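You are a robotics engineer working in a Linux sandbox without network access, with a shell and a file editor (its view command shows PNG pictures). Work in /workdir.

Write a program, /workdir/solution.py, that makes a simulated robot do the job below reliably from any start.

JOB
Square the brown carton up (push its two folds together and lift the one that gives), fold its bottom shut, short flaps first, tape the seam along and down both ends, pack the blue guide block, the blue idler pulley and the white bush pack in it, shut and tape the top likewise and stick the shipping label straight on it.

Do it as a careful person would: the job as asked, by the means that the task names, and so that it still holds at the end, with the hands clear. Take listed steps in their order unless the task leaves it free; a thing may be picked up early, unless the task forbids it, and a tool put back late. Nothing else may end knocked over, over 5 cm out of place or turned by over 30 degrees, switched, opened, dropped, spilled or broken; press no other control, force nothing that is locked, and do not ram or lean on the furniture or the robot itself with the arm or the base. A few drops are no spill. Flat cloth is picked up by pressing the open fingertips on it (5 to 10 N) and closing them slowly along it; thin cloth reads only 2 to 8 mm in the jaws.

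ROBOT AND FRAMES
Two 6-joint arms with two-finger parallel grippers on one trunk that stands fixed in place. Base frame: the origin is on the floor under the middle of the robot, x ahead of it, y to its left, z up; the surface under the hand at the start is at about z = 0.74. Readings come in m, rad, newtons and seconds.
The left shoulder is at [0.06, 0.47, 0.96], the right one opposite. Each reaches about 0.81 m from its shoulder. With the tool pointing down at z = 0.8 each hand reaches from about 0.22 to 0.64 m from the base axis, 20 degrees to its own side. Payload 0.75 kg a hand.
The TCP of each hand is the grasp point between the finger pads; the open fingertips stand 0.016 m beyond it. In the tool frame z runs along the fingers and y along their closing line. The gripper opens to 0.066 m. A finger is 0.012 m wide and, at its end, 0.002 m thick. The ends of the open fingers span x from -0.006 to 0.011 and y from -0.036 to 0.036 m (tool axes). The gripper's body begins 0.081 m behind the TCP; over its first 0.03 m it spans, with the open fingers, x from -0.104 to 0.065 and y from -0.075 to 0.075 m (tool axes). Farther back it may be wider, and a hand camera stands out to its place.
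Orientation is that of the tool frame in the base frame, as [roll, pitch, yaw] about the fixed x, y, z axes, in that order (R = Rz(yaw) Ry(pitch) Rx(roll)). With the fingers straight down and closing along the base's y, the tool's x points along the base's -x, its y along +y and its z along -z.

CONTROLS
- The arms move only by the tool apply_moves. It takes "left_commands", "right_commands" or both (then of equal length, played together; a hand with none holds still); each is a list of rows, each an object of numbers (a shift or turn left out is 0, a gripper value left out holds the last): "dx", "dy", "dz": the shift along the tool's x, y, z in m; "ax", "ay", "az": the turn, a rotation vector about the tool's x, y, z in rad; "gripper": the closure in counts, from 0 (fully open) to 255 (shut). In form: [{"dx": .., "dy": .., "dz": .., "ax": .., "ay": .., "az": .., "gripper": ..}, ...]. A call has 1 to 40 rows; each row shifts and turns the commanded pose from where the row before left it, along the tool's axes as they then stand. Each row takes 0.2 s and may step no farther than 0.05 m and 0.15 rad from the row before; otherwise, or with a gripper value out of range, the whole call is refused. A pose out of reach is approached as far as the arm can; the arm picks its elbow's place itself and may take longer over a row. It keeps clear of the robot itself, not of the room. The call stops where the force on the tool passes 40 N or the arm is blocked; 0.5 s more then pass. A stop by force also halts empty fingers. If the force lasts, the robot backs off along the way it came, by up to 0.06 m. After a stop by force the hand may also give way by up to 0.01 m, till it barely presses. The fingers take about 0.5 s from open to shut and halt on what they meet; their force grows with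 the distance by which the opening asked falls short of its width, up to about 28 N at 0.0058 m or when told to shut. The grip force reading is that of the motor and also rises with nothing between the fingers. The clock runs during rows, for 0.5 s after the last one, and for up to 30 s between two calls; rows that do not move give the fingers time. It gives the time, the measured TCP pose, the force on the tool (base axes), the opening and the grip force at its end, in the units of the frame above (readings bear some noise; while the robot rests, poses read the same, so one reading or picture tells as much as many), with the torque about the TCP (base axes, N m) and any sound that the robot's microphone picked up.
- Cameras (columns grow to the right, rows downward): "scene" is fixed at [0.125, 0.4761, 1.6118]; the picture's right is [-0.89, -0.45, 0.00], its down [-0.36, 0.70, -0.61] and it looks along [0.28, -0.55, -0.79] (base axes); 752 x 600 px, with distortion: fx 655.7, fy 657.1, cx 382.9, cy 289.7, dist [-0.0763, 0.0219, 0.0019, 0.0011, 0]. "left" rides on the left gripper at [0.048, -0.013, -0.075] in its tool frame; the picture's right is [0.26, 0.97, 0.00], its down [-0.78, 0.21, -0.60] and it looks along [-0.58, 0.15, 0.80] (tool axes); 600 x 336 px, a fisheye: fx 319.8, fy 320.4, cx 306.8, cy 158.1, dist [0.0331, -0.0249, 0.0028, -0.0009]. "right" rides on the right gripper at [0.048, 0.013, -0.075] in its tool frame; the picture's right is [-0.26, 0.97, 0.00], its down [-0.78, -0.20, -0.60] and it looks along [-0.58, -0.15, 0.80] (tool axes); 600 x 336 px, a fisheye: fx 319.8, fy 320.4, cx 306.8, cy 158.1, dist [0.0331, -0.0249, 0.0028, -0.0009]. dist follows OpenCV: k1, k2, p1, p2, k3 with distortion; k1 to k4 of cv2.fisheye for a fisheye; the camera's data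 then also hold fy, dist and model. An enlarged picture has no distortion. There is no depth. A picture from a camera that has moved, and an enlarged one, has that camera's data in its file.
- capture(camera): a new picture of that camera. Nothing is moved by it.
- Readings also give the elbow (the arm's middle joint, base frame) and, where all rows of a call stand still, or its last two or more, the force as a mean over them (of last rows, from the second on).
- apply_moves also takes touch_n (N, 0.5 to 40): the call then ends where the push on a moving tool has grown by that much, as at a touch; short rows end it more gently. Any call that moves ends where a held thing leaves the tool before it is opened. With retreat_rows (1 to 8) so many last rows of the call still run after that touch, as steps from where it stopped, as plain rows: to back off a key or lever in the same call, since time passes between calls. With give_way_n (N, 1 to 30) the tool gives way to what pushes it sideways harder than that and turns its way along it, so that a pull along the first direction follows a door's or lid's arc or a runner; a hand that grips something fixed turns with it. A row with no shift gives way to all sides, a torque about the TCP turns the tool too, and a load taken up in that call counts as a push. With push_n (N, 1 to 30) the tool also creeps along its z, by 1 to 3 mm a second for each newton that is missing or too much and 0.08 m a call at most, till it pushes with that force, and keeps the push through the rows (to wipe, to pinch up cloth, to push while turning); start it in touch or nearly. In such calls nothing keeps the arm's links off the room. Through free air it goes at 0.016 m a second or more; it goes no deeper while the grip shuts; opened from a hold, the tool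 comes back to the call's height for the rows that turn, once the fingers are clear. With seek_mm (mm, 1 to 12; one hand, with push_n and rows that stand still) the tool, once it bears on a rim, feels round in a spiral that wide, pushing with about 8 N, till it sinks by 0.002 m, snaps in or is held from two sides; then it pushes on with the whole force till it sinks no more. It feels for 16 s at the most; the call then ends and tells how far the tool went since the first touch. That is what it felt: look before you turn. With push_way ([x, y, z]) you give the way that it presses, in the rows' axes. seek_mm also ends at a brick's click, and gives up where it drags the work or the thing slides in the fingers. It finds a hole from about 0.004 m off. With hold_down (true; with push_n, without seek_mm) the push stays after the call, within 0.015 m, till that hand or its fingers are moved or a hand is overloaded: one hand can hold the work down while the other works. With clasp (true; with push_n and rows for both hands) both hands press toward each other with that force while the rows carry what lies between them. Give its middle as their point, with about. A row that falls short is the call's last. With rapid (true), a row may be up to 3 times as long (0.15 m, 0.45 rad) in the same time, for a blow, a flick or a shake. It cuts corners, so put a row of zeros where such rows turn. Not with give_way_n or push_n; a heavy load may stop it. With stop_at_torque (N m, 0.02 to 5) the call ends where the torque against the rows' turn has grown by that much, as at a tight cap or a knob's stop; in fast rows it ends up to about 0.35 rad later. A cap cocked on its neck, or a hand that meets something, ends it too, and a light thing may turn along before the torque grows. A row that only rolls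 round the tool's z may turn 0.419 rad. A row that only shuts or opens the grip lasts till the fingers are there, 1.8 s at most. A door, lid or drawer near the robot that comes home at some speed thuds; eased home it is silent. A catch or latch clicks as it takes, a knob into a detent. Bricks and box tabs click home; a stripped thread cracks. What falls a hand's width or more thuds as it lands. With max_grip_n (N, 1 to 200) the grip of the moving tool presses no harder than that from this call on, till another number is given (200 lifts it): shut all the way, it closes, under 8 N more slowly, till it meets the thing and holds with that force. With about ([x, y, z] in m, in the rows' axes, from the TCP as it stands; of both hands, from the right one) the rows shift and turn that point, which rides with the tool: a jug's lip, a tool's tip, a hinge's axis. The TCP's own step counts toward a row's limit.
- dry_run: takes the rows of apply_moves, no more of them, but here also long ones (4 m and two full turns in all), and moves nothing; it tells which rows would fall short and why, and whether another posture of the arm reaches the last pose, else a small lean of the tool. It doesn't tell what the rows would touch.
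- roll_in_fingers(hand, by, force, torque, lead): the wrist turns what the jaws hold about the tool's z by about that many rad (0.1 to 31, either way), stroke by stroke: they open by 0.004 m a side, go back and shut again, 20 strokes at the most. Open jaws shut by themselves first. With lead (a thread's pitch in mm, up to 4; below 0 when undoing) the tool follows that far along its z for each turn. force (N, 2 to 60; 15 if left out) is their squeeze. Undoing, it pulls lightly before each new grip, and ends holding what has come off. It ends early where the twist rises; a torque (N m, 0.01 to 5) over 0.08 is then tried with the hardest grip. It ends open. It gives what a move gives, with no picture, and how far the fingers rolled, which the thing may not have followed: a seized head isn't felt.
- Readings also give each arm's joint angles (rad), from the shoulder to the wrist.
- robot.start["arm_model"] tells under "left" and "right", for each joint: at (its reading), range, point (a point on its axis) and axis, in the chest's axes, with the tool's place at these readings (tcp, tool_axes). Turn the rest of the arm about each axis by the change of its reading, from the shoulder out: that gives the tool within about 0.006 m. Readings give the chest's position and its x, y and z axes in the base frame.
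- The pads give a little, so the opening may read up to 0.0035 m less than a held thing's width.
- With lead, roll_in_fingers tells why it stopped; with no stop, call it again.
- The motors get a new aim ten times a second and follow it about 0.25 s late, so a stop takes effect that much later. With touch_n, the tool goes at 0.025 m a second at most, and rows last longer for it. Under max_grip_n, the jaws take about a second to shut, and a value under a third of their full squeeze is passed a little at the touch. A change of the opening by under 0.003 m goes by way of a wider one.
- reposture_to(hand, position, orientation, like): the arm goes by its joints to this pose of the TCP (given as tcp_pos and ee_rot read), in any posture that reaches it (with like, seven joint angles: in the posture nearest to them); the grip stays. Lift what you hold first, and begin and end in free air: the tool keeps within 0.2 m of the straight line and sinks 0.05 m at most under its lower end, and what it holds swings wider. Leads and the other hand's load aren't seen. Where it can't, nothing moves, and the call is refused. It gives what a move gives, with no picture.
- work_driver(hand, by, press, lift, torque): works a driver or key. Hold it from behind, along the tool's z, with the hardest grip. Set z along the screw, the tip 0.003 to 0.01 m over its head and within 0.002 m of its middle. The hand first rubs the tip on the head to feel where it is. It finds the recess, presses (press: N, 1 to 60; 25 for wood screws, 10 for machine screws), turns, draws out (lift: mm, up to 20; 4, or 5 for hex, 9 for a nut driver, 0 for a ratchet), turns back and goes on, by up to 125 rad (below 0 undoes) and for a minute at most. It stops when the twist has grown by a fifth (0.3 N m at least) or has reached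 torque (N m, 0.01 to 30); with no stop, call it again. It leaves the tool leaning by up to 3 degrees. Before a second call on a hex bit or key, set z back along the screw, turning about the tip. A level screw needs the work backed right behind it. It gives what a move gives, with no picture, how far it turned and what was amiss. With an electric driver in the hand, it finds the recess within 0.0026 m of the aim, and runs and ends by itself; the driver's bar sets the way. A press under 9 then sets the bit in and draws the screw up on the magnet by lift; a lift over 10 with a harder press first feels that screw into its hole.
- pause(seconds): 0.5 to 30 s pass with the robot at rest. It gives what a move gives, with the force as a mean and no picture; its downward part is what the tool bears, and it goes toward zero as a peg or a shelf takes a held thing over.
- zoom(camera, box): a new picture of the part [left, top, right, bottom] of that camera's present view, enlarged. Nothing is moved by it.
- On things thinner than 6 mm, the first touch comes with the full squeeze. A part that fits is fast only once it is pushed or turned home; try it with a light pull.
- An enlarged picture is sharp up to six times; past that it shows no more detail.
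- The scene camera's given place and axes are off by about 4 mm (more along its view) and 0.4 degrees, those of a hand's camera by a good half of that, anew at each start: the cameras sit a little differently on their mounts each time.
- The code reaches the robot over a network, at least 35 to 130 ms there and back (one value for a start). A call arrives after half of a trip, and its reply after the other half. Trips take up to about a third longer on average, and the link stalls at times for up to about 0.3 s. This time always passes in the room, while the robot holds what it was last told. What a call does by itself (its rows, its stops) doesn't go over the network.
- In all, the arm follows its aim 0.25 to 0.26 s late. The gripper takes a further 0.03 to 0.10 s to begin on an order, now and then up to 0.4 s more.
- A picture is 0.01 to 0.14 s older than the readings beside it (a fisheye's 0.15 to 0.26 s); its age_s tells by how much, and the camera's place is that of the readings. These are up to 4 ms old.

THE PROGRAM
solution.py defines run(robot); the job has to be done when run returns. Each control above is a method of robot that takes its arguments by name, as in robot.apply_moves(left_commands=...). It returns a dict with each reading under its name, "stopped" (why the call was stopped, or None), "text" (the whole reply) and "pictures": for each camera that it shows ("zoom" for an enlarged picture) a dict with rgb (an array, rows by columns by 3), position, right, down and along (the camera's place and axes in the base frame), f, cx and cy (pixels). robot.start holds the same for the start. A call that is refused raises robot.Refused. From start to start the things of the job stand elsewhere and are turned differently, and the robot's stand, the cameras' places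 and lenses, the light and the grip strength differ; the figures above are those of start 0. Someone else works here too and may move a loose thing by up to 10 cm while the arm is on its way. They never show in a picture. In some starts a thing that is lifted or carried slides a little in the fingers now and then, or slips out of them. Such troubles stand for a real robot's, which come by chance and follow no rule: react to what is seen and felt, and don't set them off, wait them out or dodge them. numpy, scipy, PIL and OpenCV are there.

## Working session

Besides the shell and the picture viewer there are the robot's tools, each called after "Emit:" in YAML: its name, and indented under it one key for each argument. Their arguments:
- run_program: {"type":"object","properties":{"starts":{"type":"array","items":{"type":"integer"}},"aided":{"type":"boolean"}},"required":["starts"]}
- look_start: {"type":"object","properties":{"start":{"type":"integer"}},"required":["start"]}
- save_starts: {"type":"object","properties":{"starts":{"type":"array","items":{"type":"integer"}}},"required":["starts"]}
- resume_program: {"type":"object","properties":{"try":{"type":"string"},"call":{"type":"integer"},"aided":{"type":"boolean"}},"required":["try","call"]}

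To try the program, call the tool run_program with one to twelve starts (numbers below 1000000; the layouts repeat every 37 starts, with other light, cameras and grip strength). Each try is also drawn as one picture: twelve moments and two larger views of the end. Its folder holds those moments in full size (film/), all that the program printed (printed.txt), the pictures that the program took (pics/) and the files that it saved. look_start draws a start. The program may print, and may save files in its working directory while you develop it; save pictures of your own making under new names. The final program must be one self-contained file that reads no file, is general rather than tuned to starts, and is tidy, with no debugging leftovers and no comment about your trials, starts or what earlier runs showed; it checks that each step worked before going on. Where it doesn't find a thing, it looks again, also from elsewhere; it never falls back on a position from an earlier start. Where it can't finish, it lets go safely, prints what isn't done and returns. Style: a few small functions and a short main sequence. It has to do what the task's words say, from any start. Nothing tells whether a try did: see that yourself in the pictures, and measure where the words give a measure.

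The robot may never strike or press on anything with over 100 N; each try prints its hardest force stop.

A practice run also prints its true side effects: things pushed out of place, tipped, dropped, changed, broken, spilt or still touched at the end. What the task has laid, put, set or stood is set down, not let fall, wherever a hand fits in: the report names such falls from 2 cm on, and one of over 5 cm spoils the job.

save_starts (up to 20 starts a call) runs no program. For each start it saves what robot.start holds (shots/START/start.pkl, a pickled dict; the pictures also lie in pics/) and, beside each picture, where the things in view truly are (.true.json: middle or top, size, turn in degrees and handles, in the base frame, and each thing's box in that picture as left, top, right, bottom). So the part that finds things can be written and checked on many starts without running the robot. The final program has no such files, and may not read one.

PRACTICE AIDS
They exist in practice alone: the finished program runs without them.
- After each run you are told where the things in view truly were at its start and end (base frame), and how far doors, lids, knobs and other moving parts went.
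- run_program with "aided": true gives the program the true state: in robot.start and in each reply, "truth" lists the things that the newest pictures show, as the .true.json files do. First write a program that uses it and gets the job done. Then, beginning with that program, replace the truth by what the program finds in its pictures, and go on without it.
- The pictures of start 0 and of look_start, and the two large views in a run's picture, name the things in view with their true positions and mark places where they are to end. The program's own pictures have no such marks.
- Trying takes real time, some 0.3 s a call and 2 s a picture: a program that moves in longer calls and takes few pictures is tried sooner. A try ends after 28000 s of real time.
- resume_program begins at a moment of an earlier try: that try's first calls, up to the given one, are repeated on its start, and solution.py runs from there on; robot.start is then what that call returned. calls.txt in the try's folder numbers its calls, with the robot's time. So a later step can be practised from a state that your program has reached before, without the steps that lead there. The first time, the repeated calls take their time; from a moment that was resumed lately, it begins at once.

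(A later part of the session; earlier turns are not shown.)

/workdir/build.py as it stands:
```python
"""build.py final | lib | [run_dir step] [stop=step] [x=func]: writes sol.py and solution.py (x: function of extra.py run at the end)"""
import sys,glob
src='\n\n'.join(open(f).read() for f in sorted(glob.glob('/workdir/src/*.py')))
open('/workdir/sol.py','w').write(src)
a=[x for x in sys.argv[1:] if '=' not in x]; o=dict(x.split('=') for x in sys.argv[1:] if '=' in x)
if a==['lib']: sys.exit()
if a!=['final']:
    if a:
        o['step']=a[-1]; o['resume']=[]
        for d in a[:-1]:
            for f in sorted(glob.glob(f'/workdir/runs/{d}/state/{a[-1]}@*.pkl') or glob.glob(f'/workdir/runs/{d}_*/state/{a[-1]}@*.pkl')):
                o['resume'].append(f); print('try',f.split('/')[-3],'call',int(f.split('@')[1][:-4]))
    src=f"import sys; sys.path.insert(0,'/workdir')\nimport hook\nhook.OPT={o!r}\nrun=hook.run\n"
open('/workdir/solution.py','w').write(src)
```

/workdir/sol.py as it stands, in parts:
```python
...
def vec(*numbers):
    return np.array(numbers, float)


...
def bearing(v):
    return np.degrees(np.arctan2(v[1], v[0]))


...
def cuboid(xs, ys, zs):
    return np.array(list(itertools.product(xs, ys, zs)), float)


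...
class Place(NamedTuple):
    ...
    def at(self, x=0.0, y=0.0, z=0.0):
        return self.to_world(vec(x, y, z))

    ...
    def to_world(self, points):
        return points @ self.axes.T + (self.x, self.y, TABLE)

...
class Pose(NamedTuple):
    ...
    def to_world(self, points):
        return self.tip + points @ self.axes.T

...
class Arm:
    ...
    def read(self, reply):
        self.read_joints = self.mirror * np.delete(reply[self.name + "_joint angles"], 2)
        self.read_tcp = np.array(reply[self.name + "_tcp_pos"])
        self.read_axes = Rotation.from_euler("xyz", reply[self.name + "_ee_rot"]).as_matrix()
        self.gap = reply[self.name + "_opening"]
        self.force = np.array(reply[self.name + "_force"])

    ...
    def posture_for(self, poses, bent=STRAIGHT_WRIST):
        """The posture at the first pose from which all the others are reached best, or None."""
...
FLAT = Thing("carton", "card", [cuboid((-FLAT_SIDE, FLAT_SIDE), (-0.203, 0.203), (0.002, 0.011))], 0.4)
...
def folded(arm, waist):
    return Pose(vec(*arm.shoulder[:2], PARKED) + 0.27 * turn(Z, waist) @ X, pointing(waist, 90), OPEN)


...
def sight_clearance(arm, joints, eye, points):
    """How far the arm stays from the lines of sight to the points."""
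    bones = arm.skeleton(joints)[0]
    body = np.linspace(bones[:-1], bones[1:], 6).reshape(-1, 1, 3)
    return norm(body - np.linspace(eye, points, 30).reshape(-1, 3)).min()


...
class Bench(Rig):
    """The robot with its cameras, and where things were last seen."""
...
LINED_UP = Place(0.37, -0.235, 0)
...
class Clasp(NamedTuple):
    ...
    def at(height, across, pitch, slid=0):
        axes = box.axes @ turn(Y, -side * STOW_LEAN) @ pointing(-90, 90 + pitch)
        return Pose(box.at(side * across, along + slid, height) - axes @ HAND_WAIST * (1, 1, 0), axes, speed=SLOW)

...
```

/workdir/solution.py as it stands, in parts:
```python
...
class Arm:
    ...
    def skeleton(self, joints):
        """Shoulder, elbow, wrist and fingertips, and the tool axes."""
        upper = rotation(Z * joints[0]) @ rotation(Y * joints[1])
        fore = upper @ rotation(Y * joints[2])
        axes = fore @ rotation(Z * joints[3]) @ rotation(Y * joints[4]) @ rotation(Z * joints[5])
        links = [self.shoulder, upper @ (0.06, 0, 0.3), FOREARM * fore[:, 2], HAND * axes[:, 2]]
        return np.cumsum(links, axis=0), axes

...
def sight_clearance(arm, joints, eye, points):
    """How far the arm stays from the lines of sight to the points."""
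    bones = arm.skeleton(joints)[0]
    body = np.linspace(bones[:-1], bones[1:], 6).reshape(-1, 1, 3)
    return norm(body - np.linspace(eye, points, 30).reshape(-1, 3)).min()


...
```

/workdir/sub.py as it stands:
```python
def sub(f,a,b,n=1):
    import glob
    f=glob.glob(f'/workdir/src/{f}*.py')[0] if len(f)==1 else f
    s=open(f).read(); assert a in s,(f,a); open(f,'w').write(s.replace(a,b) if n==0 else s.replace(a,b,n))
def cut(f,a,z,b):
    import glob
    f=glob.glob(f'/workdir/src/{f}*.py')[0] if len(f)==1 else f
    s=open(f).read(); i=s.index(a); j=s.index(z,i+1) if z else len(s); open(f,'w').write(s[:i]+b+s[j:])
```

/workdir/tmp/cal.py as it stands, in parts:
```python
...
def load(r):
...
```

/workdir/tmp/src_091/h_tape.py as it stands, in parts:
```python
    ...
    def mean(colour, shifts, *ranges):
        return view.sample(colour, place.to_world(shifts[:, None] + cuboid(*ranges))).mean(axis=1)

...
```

View /workdir/tmp/a.png

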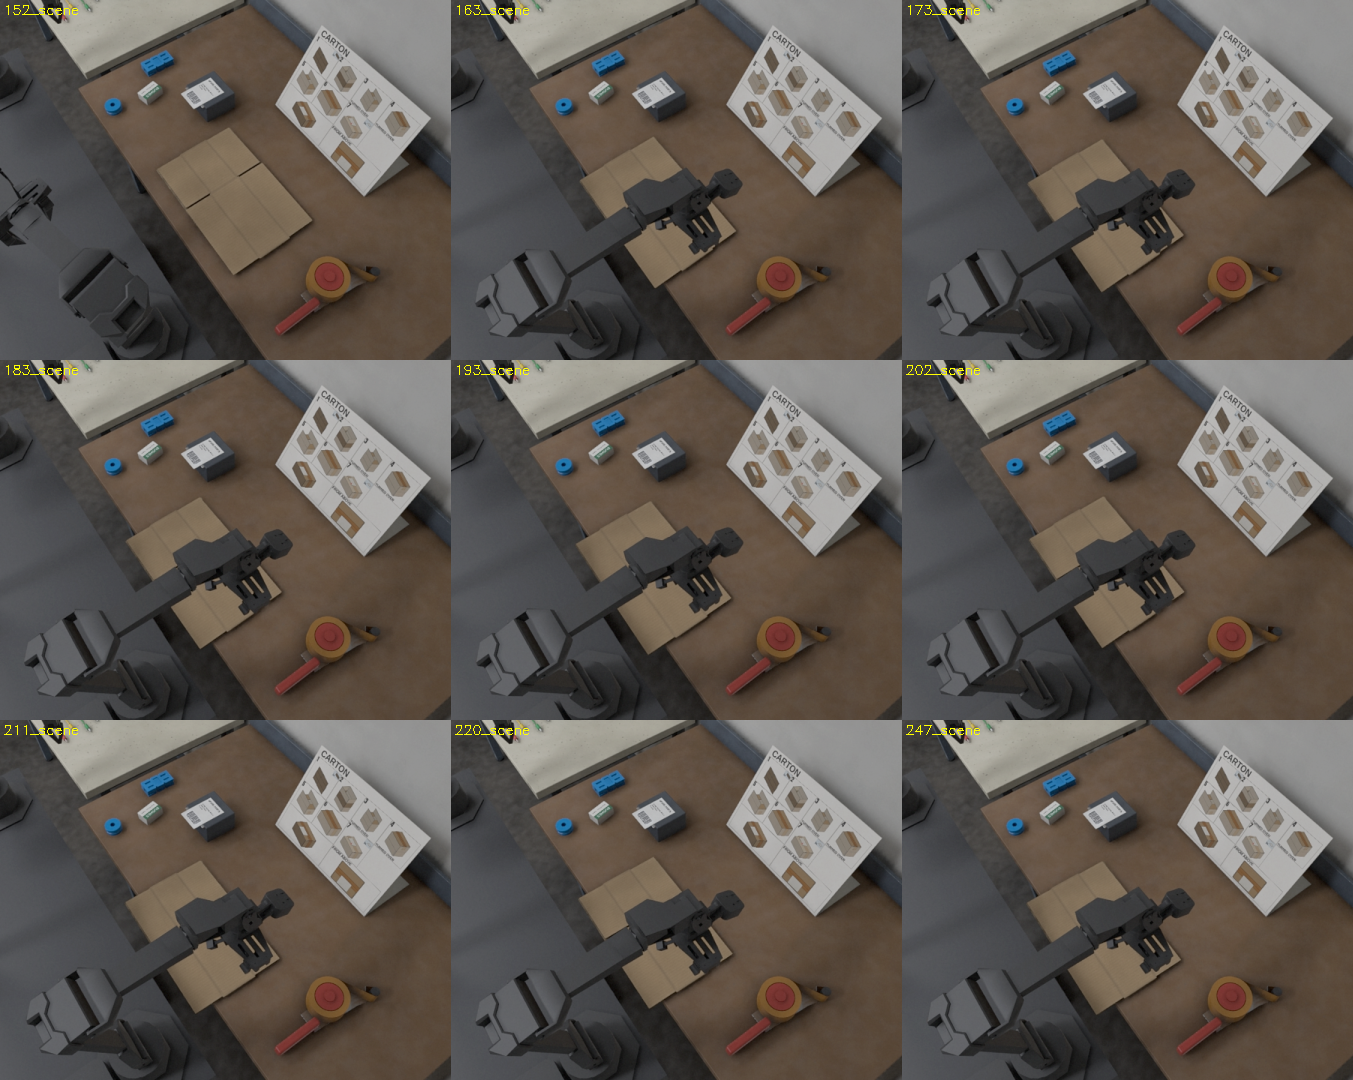

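```bash
cd /workdir && grep -n "stand_clear\|sight_clearance\|views_of" src/*.py; cat runs/144_start219/pics/163_scene.json; echo; cat tmp/fin.py; echo ------; cat tmp/fin2.py
```

```text
src/c_bench.py:16:def sight_clearance(arm, joints, eye, points):
src/c_bench.py:59:    def stand_clear(self, points):
src/c_bench.py:63:            room = sight_clearance(arm, joints, self.scene_eye, points)
src/c_bench.py:86:    def views_of(self, points):
src/c_bench.py:88:        self.stand_clear(points)
src/c_bench.py:97:        for view in self.views_of(place.to_world(shapes[0].corners)):
src/d_goods.py:11:    bench.stand_clear(WHOLE_TABLE)
src/f_erect.py:97:    bench.stand_clear(place.to_world(lying_tube(90).corners))
{"position": [0.1185, -0.7628, 1.9235], "right": [0.8164, -0.5775, 0.0], "down": [-0.497, -0.7027, -0.5091], "along": [0.294, 0.4156, -0.8607], "f": 761.8, "cx": 382.9, "cy": 289.7, "fy": 763.5, "dist": [-0.0763, 0.0219, 0.0019, 0.0011, 0], "model": "radial", "age_s": 0.112}
import sys,glob,cv2,re,numpy as np
b=sys.argv[1]; rows=[]
for d in sorted(glob.glob(f'/workdir/runs/{b}_start*')):
    fs=sorted(glob.glob(d+'/pics/*.png')); k=''.join(f.split('_')[-1][0] for f in fs)
    top=k.rfind('lr'); bot=[m.start() for m in re.finditer('lrssl',k[:top-20])][-1]; lab=k.find('r',top+2)
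    pk=[m.start() for m in re.finditer('lssr',k[:top])][-1]
    ims=[cv2.resize(cv2.imread(fs[i])[:,70:530],(312,228),interpolation=cv2.INTER_AREA) for i in (bot+1,bot+2,pk,top+1,top+2,lab)]
    r=np.hstack(ims); cv2.putText(r,d.split('t')[-1],(4,20),0,.7,(0,255,255),2); rows.append(r)
cv2.imwrite('/workdir/tmp/a.png',np.vstack(rows[:6])); cv2.imwrite('/workdir/tmp/b.png',np.vstack(rows[6:]))
------
import sys,glob,cv2,re,numpy as np
b=sys.argv[1]; ims=[]
def tile(f,t):
    im=cv2.imread(f); im=im[:,70:530] if im.shape[1]==600 else im
    im=cv2.resize(im,(300,220),interpolation=cv2.INTER_AREA); cv2.putText(im,t,(4,20),0,.6,(0,255,255),2); return im
def save(ims,f,n=6):
    while len(ims)%n: ims.append(0*ims[0])
    cv2.imwrite(f,np.vstack([np.hstack(ims[i:i+n]) for i in range(0,len(ims),n)]))
R={}
for d in sorted(glob.glob(f'/workdir/runs/{b}_start*')):
    fs=sorted(glob.glob(d+'/pics/*.png')); k=''.join(f.split('_')[-1][0] for f in fs); s=d.split('t')[-1]; R[s]=fs,k
    top=k.rfind('lr'); bot=[m.start() for m in re.finditer('lrssl',k[:top-20])][-1]
    ims+=[tile(fs[bot],s+' bottom'),tile(fs[top],s+' top')]
save(ims,'/workdir/tmp/a.png')
ims=[]
for s,pat,offs in (('192','rrsrrrrslrlrslr',(0,2,3,5,7,8,9,10,12)),('197','rlrslrlrslr',(1,3,4)),('198','rlrslrrlrssrlr',(1,4,5)),('198','lsrrrrr',(3,)),('199','rlrsrrsrrrssrslr',(3,6,10,13))):
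    fs,k=R[s]; i=k.rfind(pat); ims+=[tile(fs[i+o],s+' '+fs[i+o].split('/')[-1][:3]) for o in offs]
save(ims,'/workdir/tmp/b.png')
```

```bash
cd /workdir && cat src/a_core.py
```

```text
"""Erect, tape, pack, close and label a carton with two soft arms.

Lengths are in metres, forces in newtons, joint angles in radians and all other
angles in degrees. The arms are springs, so a force is exerted by aiming beyond
the point of contact by as much as the joints give under that force.
"""
import contextlib
import itertools
import re
from typing import NamedTuple

import cv2
import numpy as np
from scipy.ndimage import map_coordinates
from scipy.optimize import least_squares
from scipy.spatial import ConvexHull
from scipy.spatial.transform import Rotation


class Failed(Exception):
    """A step cannot be finished."""


# ------------------------------------------------------------------ geometry

X, Y, Z = np.eye(3)
ZERO = np.zeros(3)
TABLE = 0.74


def vec(*numbers):
    return np.array(numbers, float)


def norm(v):
    return np.linalg.norm(v, axis=-1)


def unit(v):
    return v / norm(v)[..., None]


def sin(angle):
    return np.sin(np.radians(angle))


def cos(angle):
    return np.cos(np.radians(angle))


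def wrap(angle, period=360):
    return (angle + period / 2) % period - period / 2


def bearing(v):
    return np.degrees(np.arctan2(v[1], v[0]))


def rotation(vector):
    return cv2.Rodrigues(np.asarray(vector, float))[0]


def rotation_vector(matrix):
    return Rotation.from_matrix(matrix).as_rotvec()


def turn(axis, angle):
    return rotation(axis * np.radians(angle))


def pointing(heading, dip, roll=0):
    """Tool axes with the fingers dipped below a heading; at roll 0 the camera is underneath."""
    return turn(Z, heading) @ turn(Y, 90 + dip) @ turn(Z, roll)


def frame(z, towards_x):
    y = unit(np.cross(z, towards_x))
    return np.column_stack([np.cross(y, unit(z)), y, unit(z)])


def cuboid(xs, ys, zs):
    return np.array(list(itertools.product(xs, ys, zs)), float)


def cylinder(x, y, radius, zs):
    return np.array([(x + radius * cos(a), y + radius * sin(a), z) for a in range(0, 360, 18) for z in zs])


def clearance(points, solids):
    """The least distance of the points from any of the convex solids."""
    return min(((points @ faces[:, :3].T + faces[:, 3]).max(axis=1).min()
                for faces in (ConvexHull(solid).equations for solid in solids)), default=1.0)


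def gap_between(one, other):
    """The distance between the footprints of two convex solids; below zero where they overlap."""
    angles = np.arange(0, 360, 3)
    ways = np.array([cos(angles), sin(angles), 0 * angles])
    return ((one @ ways).min(axis=0) - (other @ ways).max(axis=0)).max()


class Place(NamedTuple):
    """A frame that stands on the table."""
    x: float
    y: float
    yaw: float

    @property
    def axes(self):
        return turn(Z, self.yaw)

    def at(self, x=0.0, y=0.0, z=0.0):
        return self.to_world(vec(x, y, z))

    def shifted(self, x, y):
        return Place(*self.at(x, y)[:2], self.yaw)

    def to_world(self, points):
        return points @ self.axes.T + (self.x, self.y, TABLE)

    def to_local(self, points):
        return (points - (self.x, self.y, TABLE)) @ self.axes

    def is_near(self, other, distance, angle):
        return norm(self.at() - other.at()) < distance and abs(wrap(self.yaw - other.yaw)) < angle

    def clear_of(self, solid, corners, room, shift):
        """The place, moved by as much of a shift as gives a thing with these corners room beside the solid."""
        options = [self.shifted(*(share * vec(*shift))) for share in np.linspace(0, 1, 7)]
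        return next((place for place in options if gap_between(place.to_world(corners), solid) > room), options[-1])

    def towards(self, other, share):
        return Place(*(self + share * vec(other.x - self.x, other.y - self.y, wrap(other.yaw - self.yaw))))


# ------------------------------------------------------------------ the arms

UPPER_ARM, ELBOW_CRANK, FOREARM, HAND = np.hypot(0.3, 0.06), np.arctan2(0.06, 0.3), 0.3, 0.2158
TIP_BEYOND_TCP, STRAIGHT_WRIST, ACROSS_CHEST = 0.016, 0.14, 1.7
JOINT_LOW = vec(-3.054, -1.815, 0.46, -3.054, -1.832, -3.054)
JOINT_HIGH = vec(3.054, 1.221, 3.106, 3.054, 2.199, 3.054)
STIFFNESS = vec(78, 265, 200, 100, 250, 10.4)
FRICTION = vec(0.002, 0.011, 0.007, 0.003, 0.003, 0.003)
SAG = vec(0, 0.007, 0.005, 0, 0, 0)
HAND_BODY = np.vstack([cuboid((-0.02, 0.02), np.linspace(-0.075, 0.075, 7), (-0.094, -0.119)),
                       cuboid((-0.104, -0.08, -0.055), (-0.022, 0.022), (-0.121, -0.156)),
                       cuboid([0.065], (-0.03, 0.03), [-0.085])])
STAND_FRONT, STAND_TOP = 0.19, 0.86
OPEN, SHUT = 0.066, 0.0
FAST, SLOW, CREEP = 0.18, 0.07, 0.035
ROW_TIME, ROW_SHIFT, ROW_TURN, ROWS_PER_CALL = 0.2, 0.046, 0.14, 40


class Pose(NamedTuple):
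    """A waypoint: fingertips, tool axes, jaw opening, the force and moment to exert, and the speed."""
    tip: np.ndarray
    axes: np.ndarray
    gap: float = None
    push: np.ndarray = ZERO
    twist: np.ndarray = ZERO
    speed: float = FAST

    def but(self, shift=ZERO, **changes):
        return self._replace(tip=self.tip + shift, **changes)

    def slack(self, shift=ZERO, **changes):
        return self.but(shift, push=ZERO, twist=ZERO, **changes)

    def backed(self, distance, **changes):
        return self.slack(-distance * self.axes[:, 2], **changes)

    def towards(self, goal, share):
        swing = rotation(share * rotation_vector(self.axes.T @ goal.axes))
        return Pose(self.tip + share * (goal.tip - self.tip), self.axes @ swing,
                    self.gap if goal.gap is None else goal.gap,
                    self.push + share * (goal.push - self.push), self.twist + share * (goal.twist - self.twist))

    def to_world(self, points):
        return self.tip + points @ self.axes.T

    def meets_stand(self):
        return any(x < STAND_FRONT and z < STAND_TOP for x, _, z in self.to_world(HAND_BODY))

    def rows_to(self, goal):
        way = max(norm(goal.tip - self.tip), 0.25 * norm(rotation_vector(self.axes.T @ goal.axes)),
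                  0.002 * norm(goal.push - self.push))
        return int(way / goal.speed / ROW_TIME) + (1 if goal.gap in (None, self.gap) else 2)


def joint_legs(start, goal):
    """Small steps between two postures: one leg, or the two before and after the wrist bends the other way.

    An arm swings to or from its parking place across the chest only while it is folded.
    """
    first = vec(goal[0], *start[1:]) if abs(start[0]) > ACROSS_CHEST else start
    last = vec(start[0], *goal[1:]) if abs(goal[0]) > ACROSS_CHEST else goal
    legs = [(start, first, last, goal)]
    if start[4] * goal[4] < 0:
        before, after = (vec(*(first + last)[:4] / 2, np.copysign(0.3, end[4]), (first + last)[5] / 2) for end in (start, goal))
        legs = [(start, first, before), (after, last, goal)]
    return [np.vstack([leg[0], *(np.linspace(a, b, int(norm(b - a) / 0.13) + 2)[1:] for a, b in zip(leg, leg[1:]) if a is not b)])
            for leg in legs]


class Arm:
    """Kinematics of one arm, its latest readings and what it was last told."""

    def __init__(self, name, side, reply):
        self.name, self.side = name, side
        self.shoulder = vec(0.06, 0.47 * side, 0.96)
        self.joint_error = np.zeros(6)
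        self.camera_error = np.zeros(6)
        self.sent_gap = OPEN
        self.read(reply)
        self.forget_aim()

    def read(self, reply):
        self.read_joints = self.mirror * np.delete(reply[self.name + "_joint angles"], 2)
        self.read_tcp = np.array(reply[self.name + "_tcp_pos"])
        self.read_axes = Rotation.from_euler("xyz", reply[self.name + "_ee_rot"]).as_matrix()
        self.gap = reply[self.name + "_opening"]
        self.force = np.array(reply[self.name + "_force"])

    @property
    def mirror(self):
        return vec(-self.side, 1, 1, -self.side, 1, -self.side)

    @property
    def joints(self):
        return self.read_joints + self.joint_error

    @property
    def pose(self):
        return self.forward(self.joints)

    def forget_sent(self):
        """After a stop or a change of posture the robot aims about where it stands."""
        self.sent, self.sent_joints, self.arrivals = Pose(self.read_tcp, self.read_axes), self.read_joints, 0

    def review_sent(self):
        """Rows are relative, so what the robot aims at shows only in where the free arm comes to rest."""
        self.arrivals = min(self.arrivals + 1, 6)
        self.sent = self.sent.towards(self.tcp(self.read_joints - SAG + FRICTION * self.drag), 1 / self.arrivals)

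    def forget_aim(self):
        self.forget_sent()
        self.drag = np.zeros(6)
        self.aim_here()

    def aim_here(self):
        self.aim, self.aim_joints, self.trim = self.pose.but(gap=self.sent_gap), self.joints, ZERO

    def skeleton(self, joints):
        """Shoulder, elbow, wrist and fingertips, and the tool axes."""
        upper = rotation(Z * joints[0]) @ rotation(Y * joints[1])
        fore = upper @ rotation(Y * joints[2])
        axes = fore @ rotation(Z * joints[3]) @ rotation(Y * joints[4]) @ rotation(Z * joints[5])
        links = [self.shoulder, upper @ (0.06, 0, 0.3), FOREARM * fore[:, 2], HAND * axes[:, 2]]
        return np.cumsum(links, axis=0), axes

    def forward(self, joints):
        points, axes = self.skeleton(joints)
        return Pose(points[3], axes)

    def postures(self, pose):
        """Joint angles for the pose with the wrist either way round; none where it is too far."""
        wrist = pose.tip - HAND * pose.axes[:, 2] - self.shoulder
        span = norm(wrist)
        if span > UPPER_ARM + FOREARM - 0.002:
            return []
        waist = np.arctan2(wrist[1], wrist[0])
        lean = (np.arctan2(norm(wrist[:2]), wrist[2]) - ELBOW_CRANK
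                - np.arccos((UPPER_ARM ** 2 + span ** 2 - FOREARM ** 2) / (2 * UPPER_ARM * span)))
        elbow = np.pi + ELBOW_CRANK - np.arccos((UPPER_ARM ** 2 + FOREARM ** 2 - span ** 2) / (2 * UPPER_ARM * FOREARM))
        rest = (rotation(Z * waist) @ rotation(Y * (lean + elbow))).T @ pose.axes
        twist, spin = np.arctan2(rest[1, 2], rest[0, 2]), np.arctan2(rest[2, 1], -rest[2, 0])
        bend = np.arccos(np.clip(rest[2, 2], -1, 1))
        return [vec(waist, lean, elbow, twist, bend, spin),
                vec(waist, lean, elbow, wrap(twist + np.pi, 2 * np.pi), -bend, wrap(spin + np.pi, 2 * np.pi))]

    def inverse(self, pose, near):
        options = [near + wrap(joints - near, 2 * np.pi) for joints in self.postures(pose)]
        return min(options, key=lambda joints: np.abs(joints - near).sum(), default=None)

    def margin(self, joints):
        """How far the joints are from their limits."""
        if joints is None:
            return -1.0
        return min((joints - self.joint_error - JOINT_LOW).min(), (JOINT_HIGH - joints + self.joint_error).min())

    def posture_for(self, poses, bent=STRAIGHT_WRIST):
        """The posture at the first pose from which all the others are reached best, or None."""
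        way = [a.towards(b, share) for a, b in zip(poses, poses[1:]) for share in (0.25, 0.5, 0.75, 1)]
        if any(pose.meets_stand() for pose in poses):
            return None
        best, best_score = None, -np.inf
        for first in self.postures(poses[0]):
            joints, margin = first, self.margin(first)
            for pose in way:
                if margin > 0:
                    joints = self.inverse(pose, joints)
                    margin = -1 if joints is None else min(margin, self.margin(joints), abs(joints[4]) - bent)
            score = min(margin, 0.3) - 0.01 * np.abs(first - self.aim_joints).sum()
            if margin > 0.03 and score > best_score:
                best, best_score = first, score
        return best

    def reaches(self, *poses):
        return self.posture_for(poses) is not None

    def radial(self, point, dip, swing=0, roll=0):
        """Tool axes that point away from the shoulder, the way in which the arm is stiffest."""
        return pointing(bearing(point - self.shoulder) + swing, dip, roll)

    def give(self, joints, pose):
        """How far the joints give when the tool exerts the pose's force and moment."""
        (shoulder, elbow, wrist, tip), axes = self.skeleton(joints)
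        hinge, fore = rotation(Z * joints[0]) @ Y, unit(wrist - elbow)
        spindles = np.array([Z, hinge, hinge, fore, rotation(fore * joints[3]) @ hinge, axes[:, 2]])
        levers = tip - np.array([shoulder, shoulder, elbow, wrist, wrist, wrist])
        return np.sum(spindles * (np.cross(levers, pose.push) + pose.twist), axis=1) / STIFFNESS

    def order(self, pose, joints=None):
        """Take the pose as the next aim; give the joint readings and the opening to ask for."""
        if joints is None:
            joints = self.inverse(pose.but(self.trim), self.aim_joints)
        if self.margin(joints) < min(self.margin(self.joints), 0) - 0.02:
            raise Failed(f"the {self.name} hand cannot reach {pose.tip.round(3)}")
        self.drag = np.clip(self.drag + (joints - self.aim_joints) / 0.004, -1, 1)
        self.aim, self.aim_joints = pose, joints
        asked = joints - self.joint_error - SAG + FRICTION * self.drag + self.give(joints, pose)
        return np.clip(asked, JOINT_LOW + 0.005, JOINT_HIGH - 0.005), pose.gap

    def tcp(self, joints):
        return self.forward(joints).backed(TIP_BEYOND_TCP)

    def rows_needed(self, start, goal):
        for count in itertools.count(int(np.abs(goal - start).max() / 0.25) + 1):
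            poses = [self.tcp(joints) for joints in np.linspace(start, goal, count + 1)]
            if all(norm(b.tip - a.tip) < ROW_SHIFT and norm(rotation_vector(a.axes.T @ b.axes)) < ROW_TURN
                   for a, b in zip(poses, poses[1:])):
                return count

    def row(self, joints, gap):
        """The row of apply_moves that takes the commanded pose on to these joint readings."""
        pose = self.tcp(joints)
        step = np.r_[self.sent.axes.T @ (pose.tip - self.sent.tip), rotation_vector(self.sent.axes.T @ pose.axes)]
        row = dict(zip(("dx", "dy", "dz", "ax", "ay", "az"), step.round(7).tolist()))
        row["gripper"] = float(255 * (1 - gap / OPEN))
        self.sent, self.sent_joints, self.sent_gap = pose, joints, gap
        return row

    def halt_at(self, joints, gap, fell_short):
        """A row out of reach ends a call; the robot goes on aiming at that row, as far as it can."""
        self.row(self.read_joints - SAG + self.give(self.joints, self.aim) if fell_short else joints, gap)
        self.aim, self.aim_joints = self.pose.but(gap=gap, push=self.aim.push, twist=self.aim.twist), self.joints

    def raised(self, joints, height):
        while self.forward(joints).tip[2] < height and joints[1] > -1.5:
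            joints = joints - vec(0, 0.01, 0, 0, 0, 0)
        return joints

    def legs_to(self, poses, over):
        """Swing joint by joint to the first pose, with the fingertips above a height on the way."""
        goal = self.posture_for(poses, STRAIGHT_WRIST * self.reaches(*poses))
        if goal is None:
            raise Failed(f"the {self.name} hand cannot work at {poses[-1].tip.round(3)}")
        legs = [[self.raised(joints, over) for joints in leg] for leg in joint_legs(self.aim_joints, goal)]
        legs[-1].append(goal)
        gap, self.trim = self.aim.gap if poses[0].gap is None else poses[0].gap, ZERO
        return [[self.order(self.forward(joints).but(gap=gap), joints) for joints in leg] for leg in legs]


class Rig:
    """Both arms, moved together. A plan maps each arm that moves to its waypoints."""

    def __init__(self, robot):
        self.robot = robot
        self.left, self.right = self.arms = Arm("left", 1, robot.start), Arm("right", -1, robot.start)
        self.heard = ""

    def other(self, arm):
        return self.right if arm is self.left else self.left

    def call(self, control, **arguments):
        reply = getattr(self.robot, control)(**arguments)
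        if "left_tcp_pos" in reply:
            for arm in self.arms:
                arm.read(reply)
        self.heard += str(reply.get("heard", ""))
        return reply

    def ran_on(self, reply, moved):
        """Whether a move ran without a stop. A stop slackens both arms, so a resting one presses anew."""
        if reply["stopped"]:
            pressing = {arm: [arm.aim] for arm in self.arms if arm not in moved and arm.aim.push.any()}
            for arm in self.arms:
                arm.forget_aim()
            if pressing:
                self.move(pressing)
        return not reply["stopped"]

    def send(self, steps):
        """One call of apply_moves; say whether it ran to its end."""
        reply = self.call("apply_moves", **{arm.name + "_commands": [arm.row(*step) for step in own]
                                            for arm, own in steps.items()})
        short = {key.split()[0]: int(re.search(r"\d+", text)[0]) for key, text in reply.items() if "out of reach" in key}
        if short:
            for arm, own in steps.items():
                arm.halt_at(*own[min(short.values()) - 1], arm.name in short)
        return self.ran_on(reply, steps) and not short

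    def play(self, orders):
        """Cut the arms' orders into rows and send them; say whether they ran to the end."""
        steps = {arm: [(arm.sent_joints, arm.sent_gap)] for arm in orders}
        for index in range(max(map(len, orders.values()), default=0)):
            now = {arm: (steps[arm][-1][0], *own[min(index, len(own) - 1)]) for arm, own in orders.items()}
            count = max(arm.rows_needed(start, joints) for arm, (start, joints, _) in now.items())
            for arm, (start, joints, gap) in now.items():
                steps[arm] += [(between, gap) for between in np.linspace(start, joints, count + 1)[1:]]
        for first in range(1, max(map(len, steps.values()), default=0), ROWS_PER_CALL):
            if not self.send({arm: own[first:first + ROWS_PER_CALL] for arm, own in steps.items()}):
                return False
        for arm in orders:
            arm.aim_joints = arm.inverse(arm.forward(arm.aim_joints), arm.joints)
        return True

    def move(self, plan):
        """Go in straight lines through the waypoints, the arms in step with each other."""
        orders = {arm: [] for arm in plan}
        for index in range(max(map(len, plan.values()))):
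            legs = {arm: (arm.aim, poses[min(index, len(poses) - 1)]) for arm, poses in plan.items()}
            count = max(start.rows_to(goal) for start, goal in legs.values())
            for arm, (start, goal) in legs.items():
                orders[arm] += [arm.order(start.towards(goal, (row + 1) / count)) for row in range(count)]
        return self.play(orders)

    def reposture(self, arm, joints, gap):
        """Go by the joints to these readings; rows cannot take the wrist through straight."""
        pose = arm.tcp(joints)
        try:
            reply = self.call("reposture_to", hand=arm.name, position=pose.tip.tolist(),
                              orientation=Rotation.from_matrix(pose.axes).as_euler("xyz").tolist(),
                              like=np.insert(arm.mirror * joints, 2, 0).tolist())
        except self.robot.Refused:
            return self.play({arm: [(joints, gap)]})
        arm.forget_sent()
        return self.ran_on(reply, [arm])

    def travel(self, plan, over):
        """Go through the air to the first waypoints, in postures that suit the following ones."""
        for _ in range(3):
            legs = {arm: arm.legs_to(poses, over) for arm, poses in plan.items()}
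            later = {arm: own[1] for arm, own in legs.items() if own[1:]}
            if self.play({arm: own[0] for arm, own in legs.items()}) and (
                    not later or all(self.reposture(arm, *leg[0]) for arm, leg in later.items()) and self.play(later)):
                for arm in plan:
                    if not plan[arm][0].push.any():
                        arm.review_sent()
                return
            over += 0.03
        raise Failed("an arm was stopped on its way")

    def perform(self, plan, over):
        self.travel(plan, over)
        return self.move({arm: poses[1:] for arm, poses in plan.items()})

    def settle(self, arm, ways=X + Y):
        """Trim away what the joints' friction leaves between the tool and its aim; say whether the tool is free."""
        for _ in range(3):
            miss = (arm.aim.tip - arm.pose.tip) * ways
            if 0.0015 < norm(miss) < 0.02:
                arm.trim = arm.trim + 0.8 * miss
                self.move({arm: [arm.aim]})
        return norm(arm.aim.tip - arm.pose.tip) < 0.013

    def bear(self, arm, way):
        """Trim the aim along a push to where the tool meets something, so that the force is as meant."""
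        arm.trim = np.clip((arm.pose.tip - arm.aim.tip) @ way, -0.014, 0.014) * way
        self.move({arm: [arm.aim]})

    def wait(self, seconds):
        self.call("pause", seconds=seconds)
```

```bash
cd /workdir && cat > tmp/sc.py <<'E'
import sys,glob,json,pickle
sys.path.insert(0,'/workdir')
from sol import *
st=pickle.load(open(sorted(glob.glob('/workdir/shots/*/start.pkl'))[0],'rb'))
class R: start=st
b=Bench(R)
eyes={}
for f in glob.glob('/workdir/runs/1[34]*_start*/pics/000_scene.json'):
    eyes[int(f.split('start')[1].split('/')[0])]=np.array(json.load(open(f))['position'])
print(len(eyes), len({tuple(e.round(1)) for e in eyes.values()}))
P=LINED_UP.to_world(FLAT.corners); slots=LINED_UP.to_world(cuboid((-.1,.1),(-.035,.035),[.01]))
J={(a,w):a.posture_for([folded(a,w)]) for a in b.arms for w in a.side*vec(-105,-20,0,10,40)}
n=0
for s,e in sorted(eyes.items()):
    o=[]
    for a in b.arms:
        r=[]
        for pts in P, np.vstack([P,P.mean(0)]), np.vstack([P,(P+P.mean(0))/2,P.mean(0)]):
            j0=np.radians(bearing(LINED_UP.at(0,.1*a.side)-a.shoulder))
            w=max(a.side*vec(-105,-20,0,10,40),key=lambda w:min(sight_clearance(a,J[a,w],e,pts),.09)-.003*abs(J[a,w][0]-j0))
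            r.append((int(w),round(sight_clearance(a,J[a,w],e,P),3),round(sight_clearance(a,J[a,w],e,slots),3)))
        if len({x[0] for x in r})>1 or r[1][2]<.05: o.append((a.name,r))
    if o: n+=1; print(s,e.round(2),str(o).replace('np.float64',''))
print(n)
E
python3 build.py lib && python3 tmp/sc.py | tail -30
sed -i "s/^for d in sorted(glob.glob(f'\/workdir\/runs\/{b}_start\*')):/for d in [d for d in sorted(glob.glob(f'\/workdir\/runs\/{b}_start*')) if 'Not done' not in open(d+'\/printed.txt').read()]:/" tmp/fin.py tmp/fin2.py
python3 - <<'E'
s=open('/workdir/tmp/fin2.py').read(); s=s[:s.index("ims=[]\nfor s,pat")].replace('tmp/a.png','tmp/c.png'); open('/workdir/tmp/fin2.py','w').write(s)
E
python3 tmp/fin.py 144; python3 tmp/fin2.py 144
```

```text
71 54
151 [ 0.   -0.73  1.47] [('right', [(20, (0.048), (0.042)), (20, (0.048), (0.042)), (20, (0.048), (0.042))])]
198 [-0.28  1.2   1.85] [('left', [(-105, (0.035), (0.025)), (-105, (0.035), (0.025)), (-105, (0.035), (0.025))])]
219 [ 0.12 -0.76  1.92] [('right', [(0, (0.09), (0.015)), (105, (0.142), (0.135)), (105, (0.142), (0.135))])]
1065 [-0.07 -0.85  1.84] [('right', [(0, (0.046), (0.035)), (0, (0.046), (0.035)), (105, (0.039), (0.042))])]
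4
```

```bash
cd /workdir && python3 - <<'E'
from sub import *
sub('c','''    """How far the arm stays from the lines of sight to the points."""
    bones = arm.skeleton(joints)[0]
''','''    """How far the arm stays from the lines of sight to the points and to their middle."""
    bones, points = arm.skeleton(joints)[0], np.vstack([points, points.mean(axis=0)])
''')
E
python3 build.py final && python3 -c "import ast;ast.parse(open('/workdir/solution.py').read())" && wc -l solution.py; cat runs/144_start217/printed.txt; ls runs/144_start217/pics/*.png | xargs -n1 basename | sed 's/\.png//' | sed 's/_\(.\).*/\1/' | tr '\n' ' '
```

```text
1946 solution.py
000l 000r 000s 004s 006s 008s 012l 016l 019l 023l 027l 031l 038r 042r 045r 049r 053r 057r 063s 065s 067s 070l 074s 076s 078s 080s 084r 088s 091l 104s 106s 108s 110s 113l 123s 126l 139s 141s 143s 145s 148l 163s 165s 167s 170r 173r 184r 187s 189s 198s 200s 219s 222l 237s 239s 242r 252s 254s 263s 265s 273s 275s 278r 295r 298s 301r 304r 312r 316s 319r 330r 340r 343s 345s 348r 357s 360l 364r 375l 399r 402s 405l 409r 420l 444r 447s 450l 454r 458s 472s 475l 478s 480s 483l 486s 489l 497s 500l 513s 515s 518l 521s 524l 528l 542s 544s 547l 550s 553l 557l 572s 574s 577l 586s 588s 591r 600s 602s 614s 616s 628s 630s 633r 642l 666r 669s 672l 676r 680s 683l 686s 709r 712r 715r 725r 
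```

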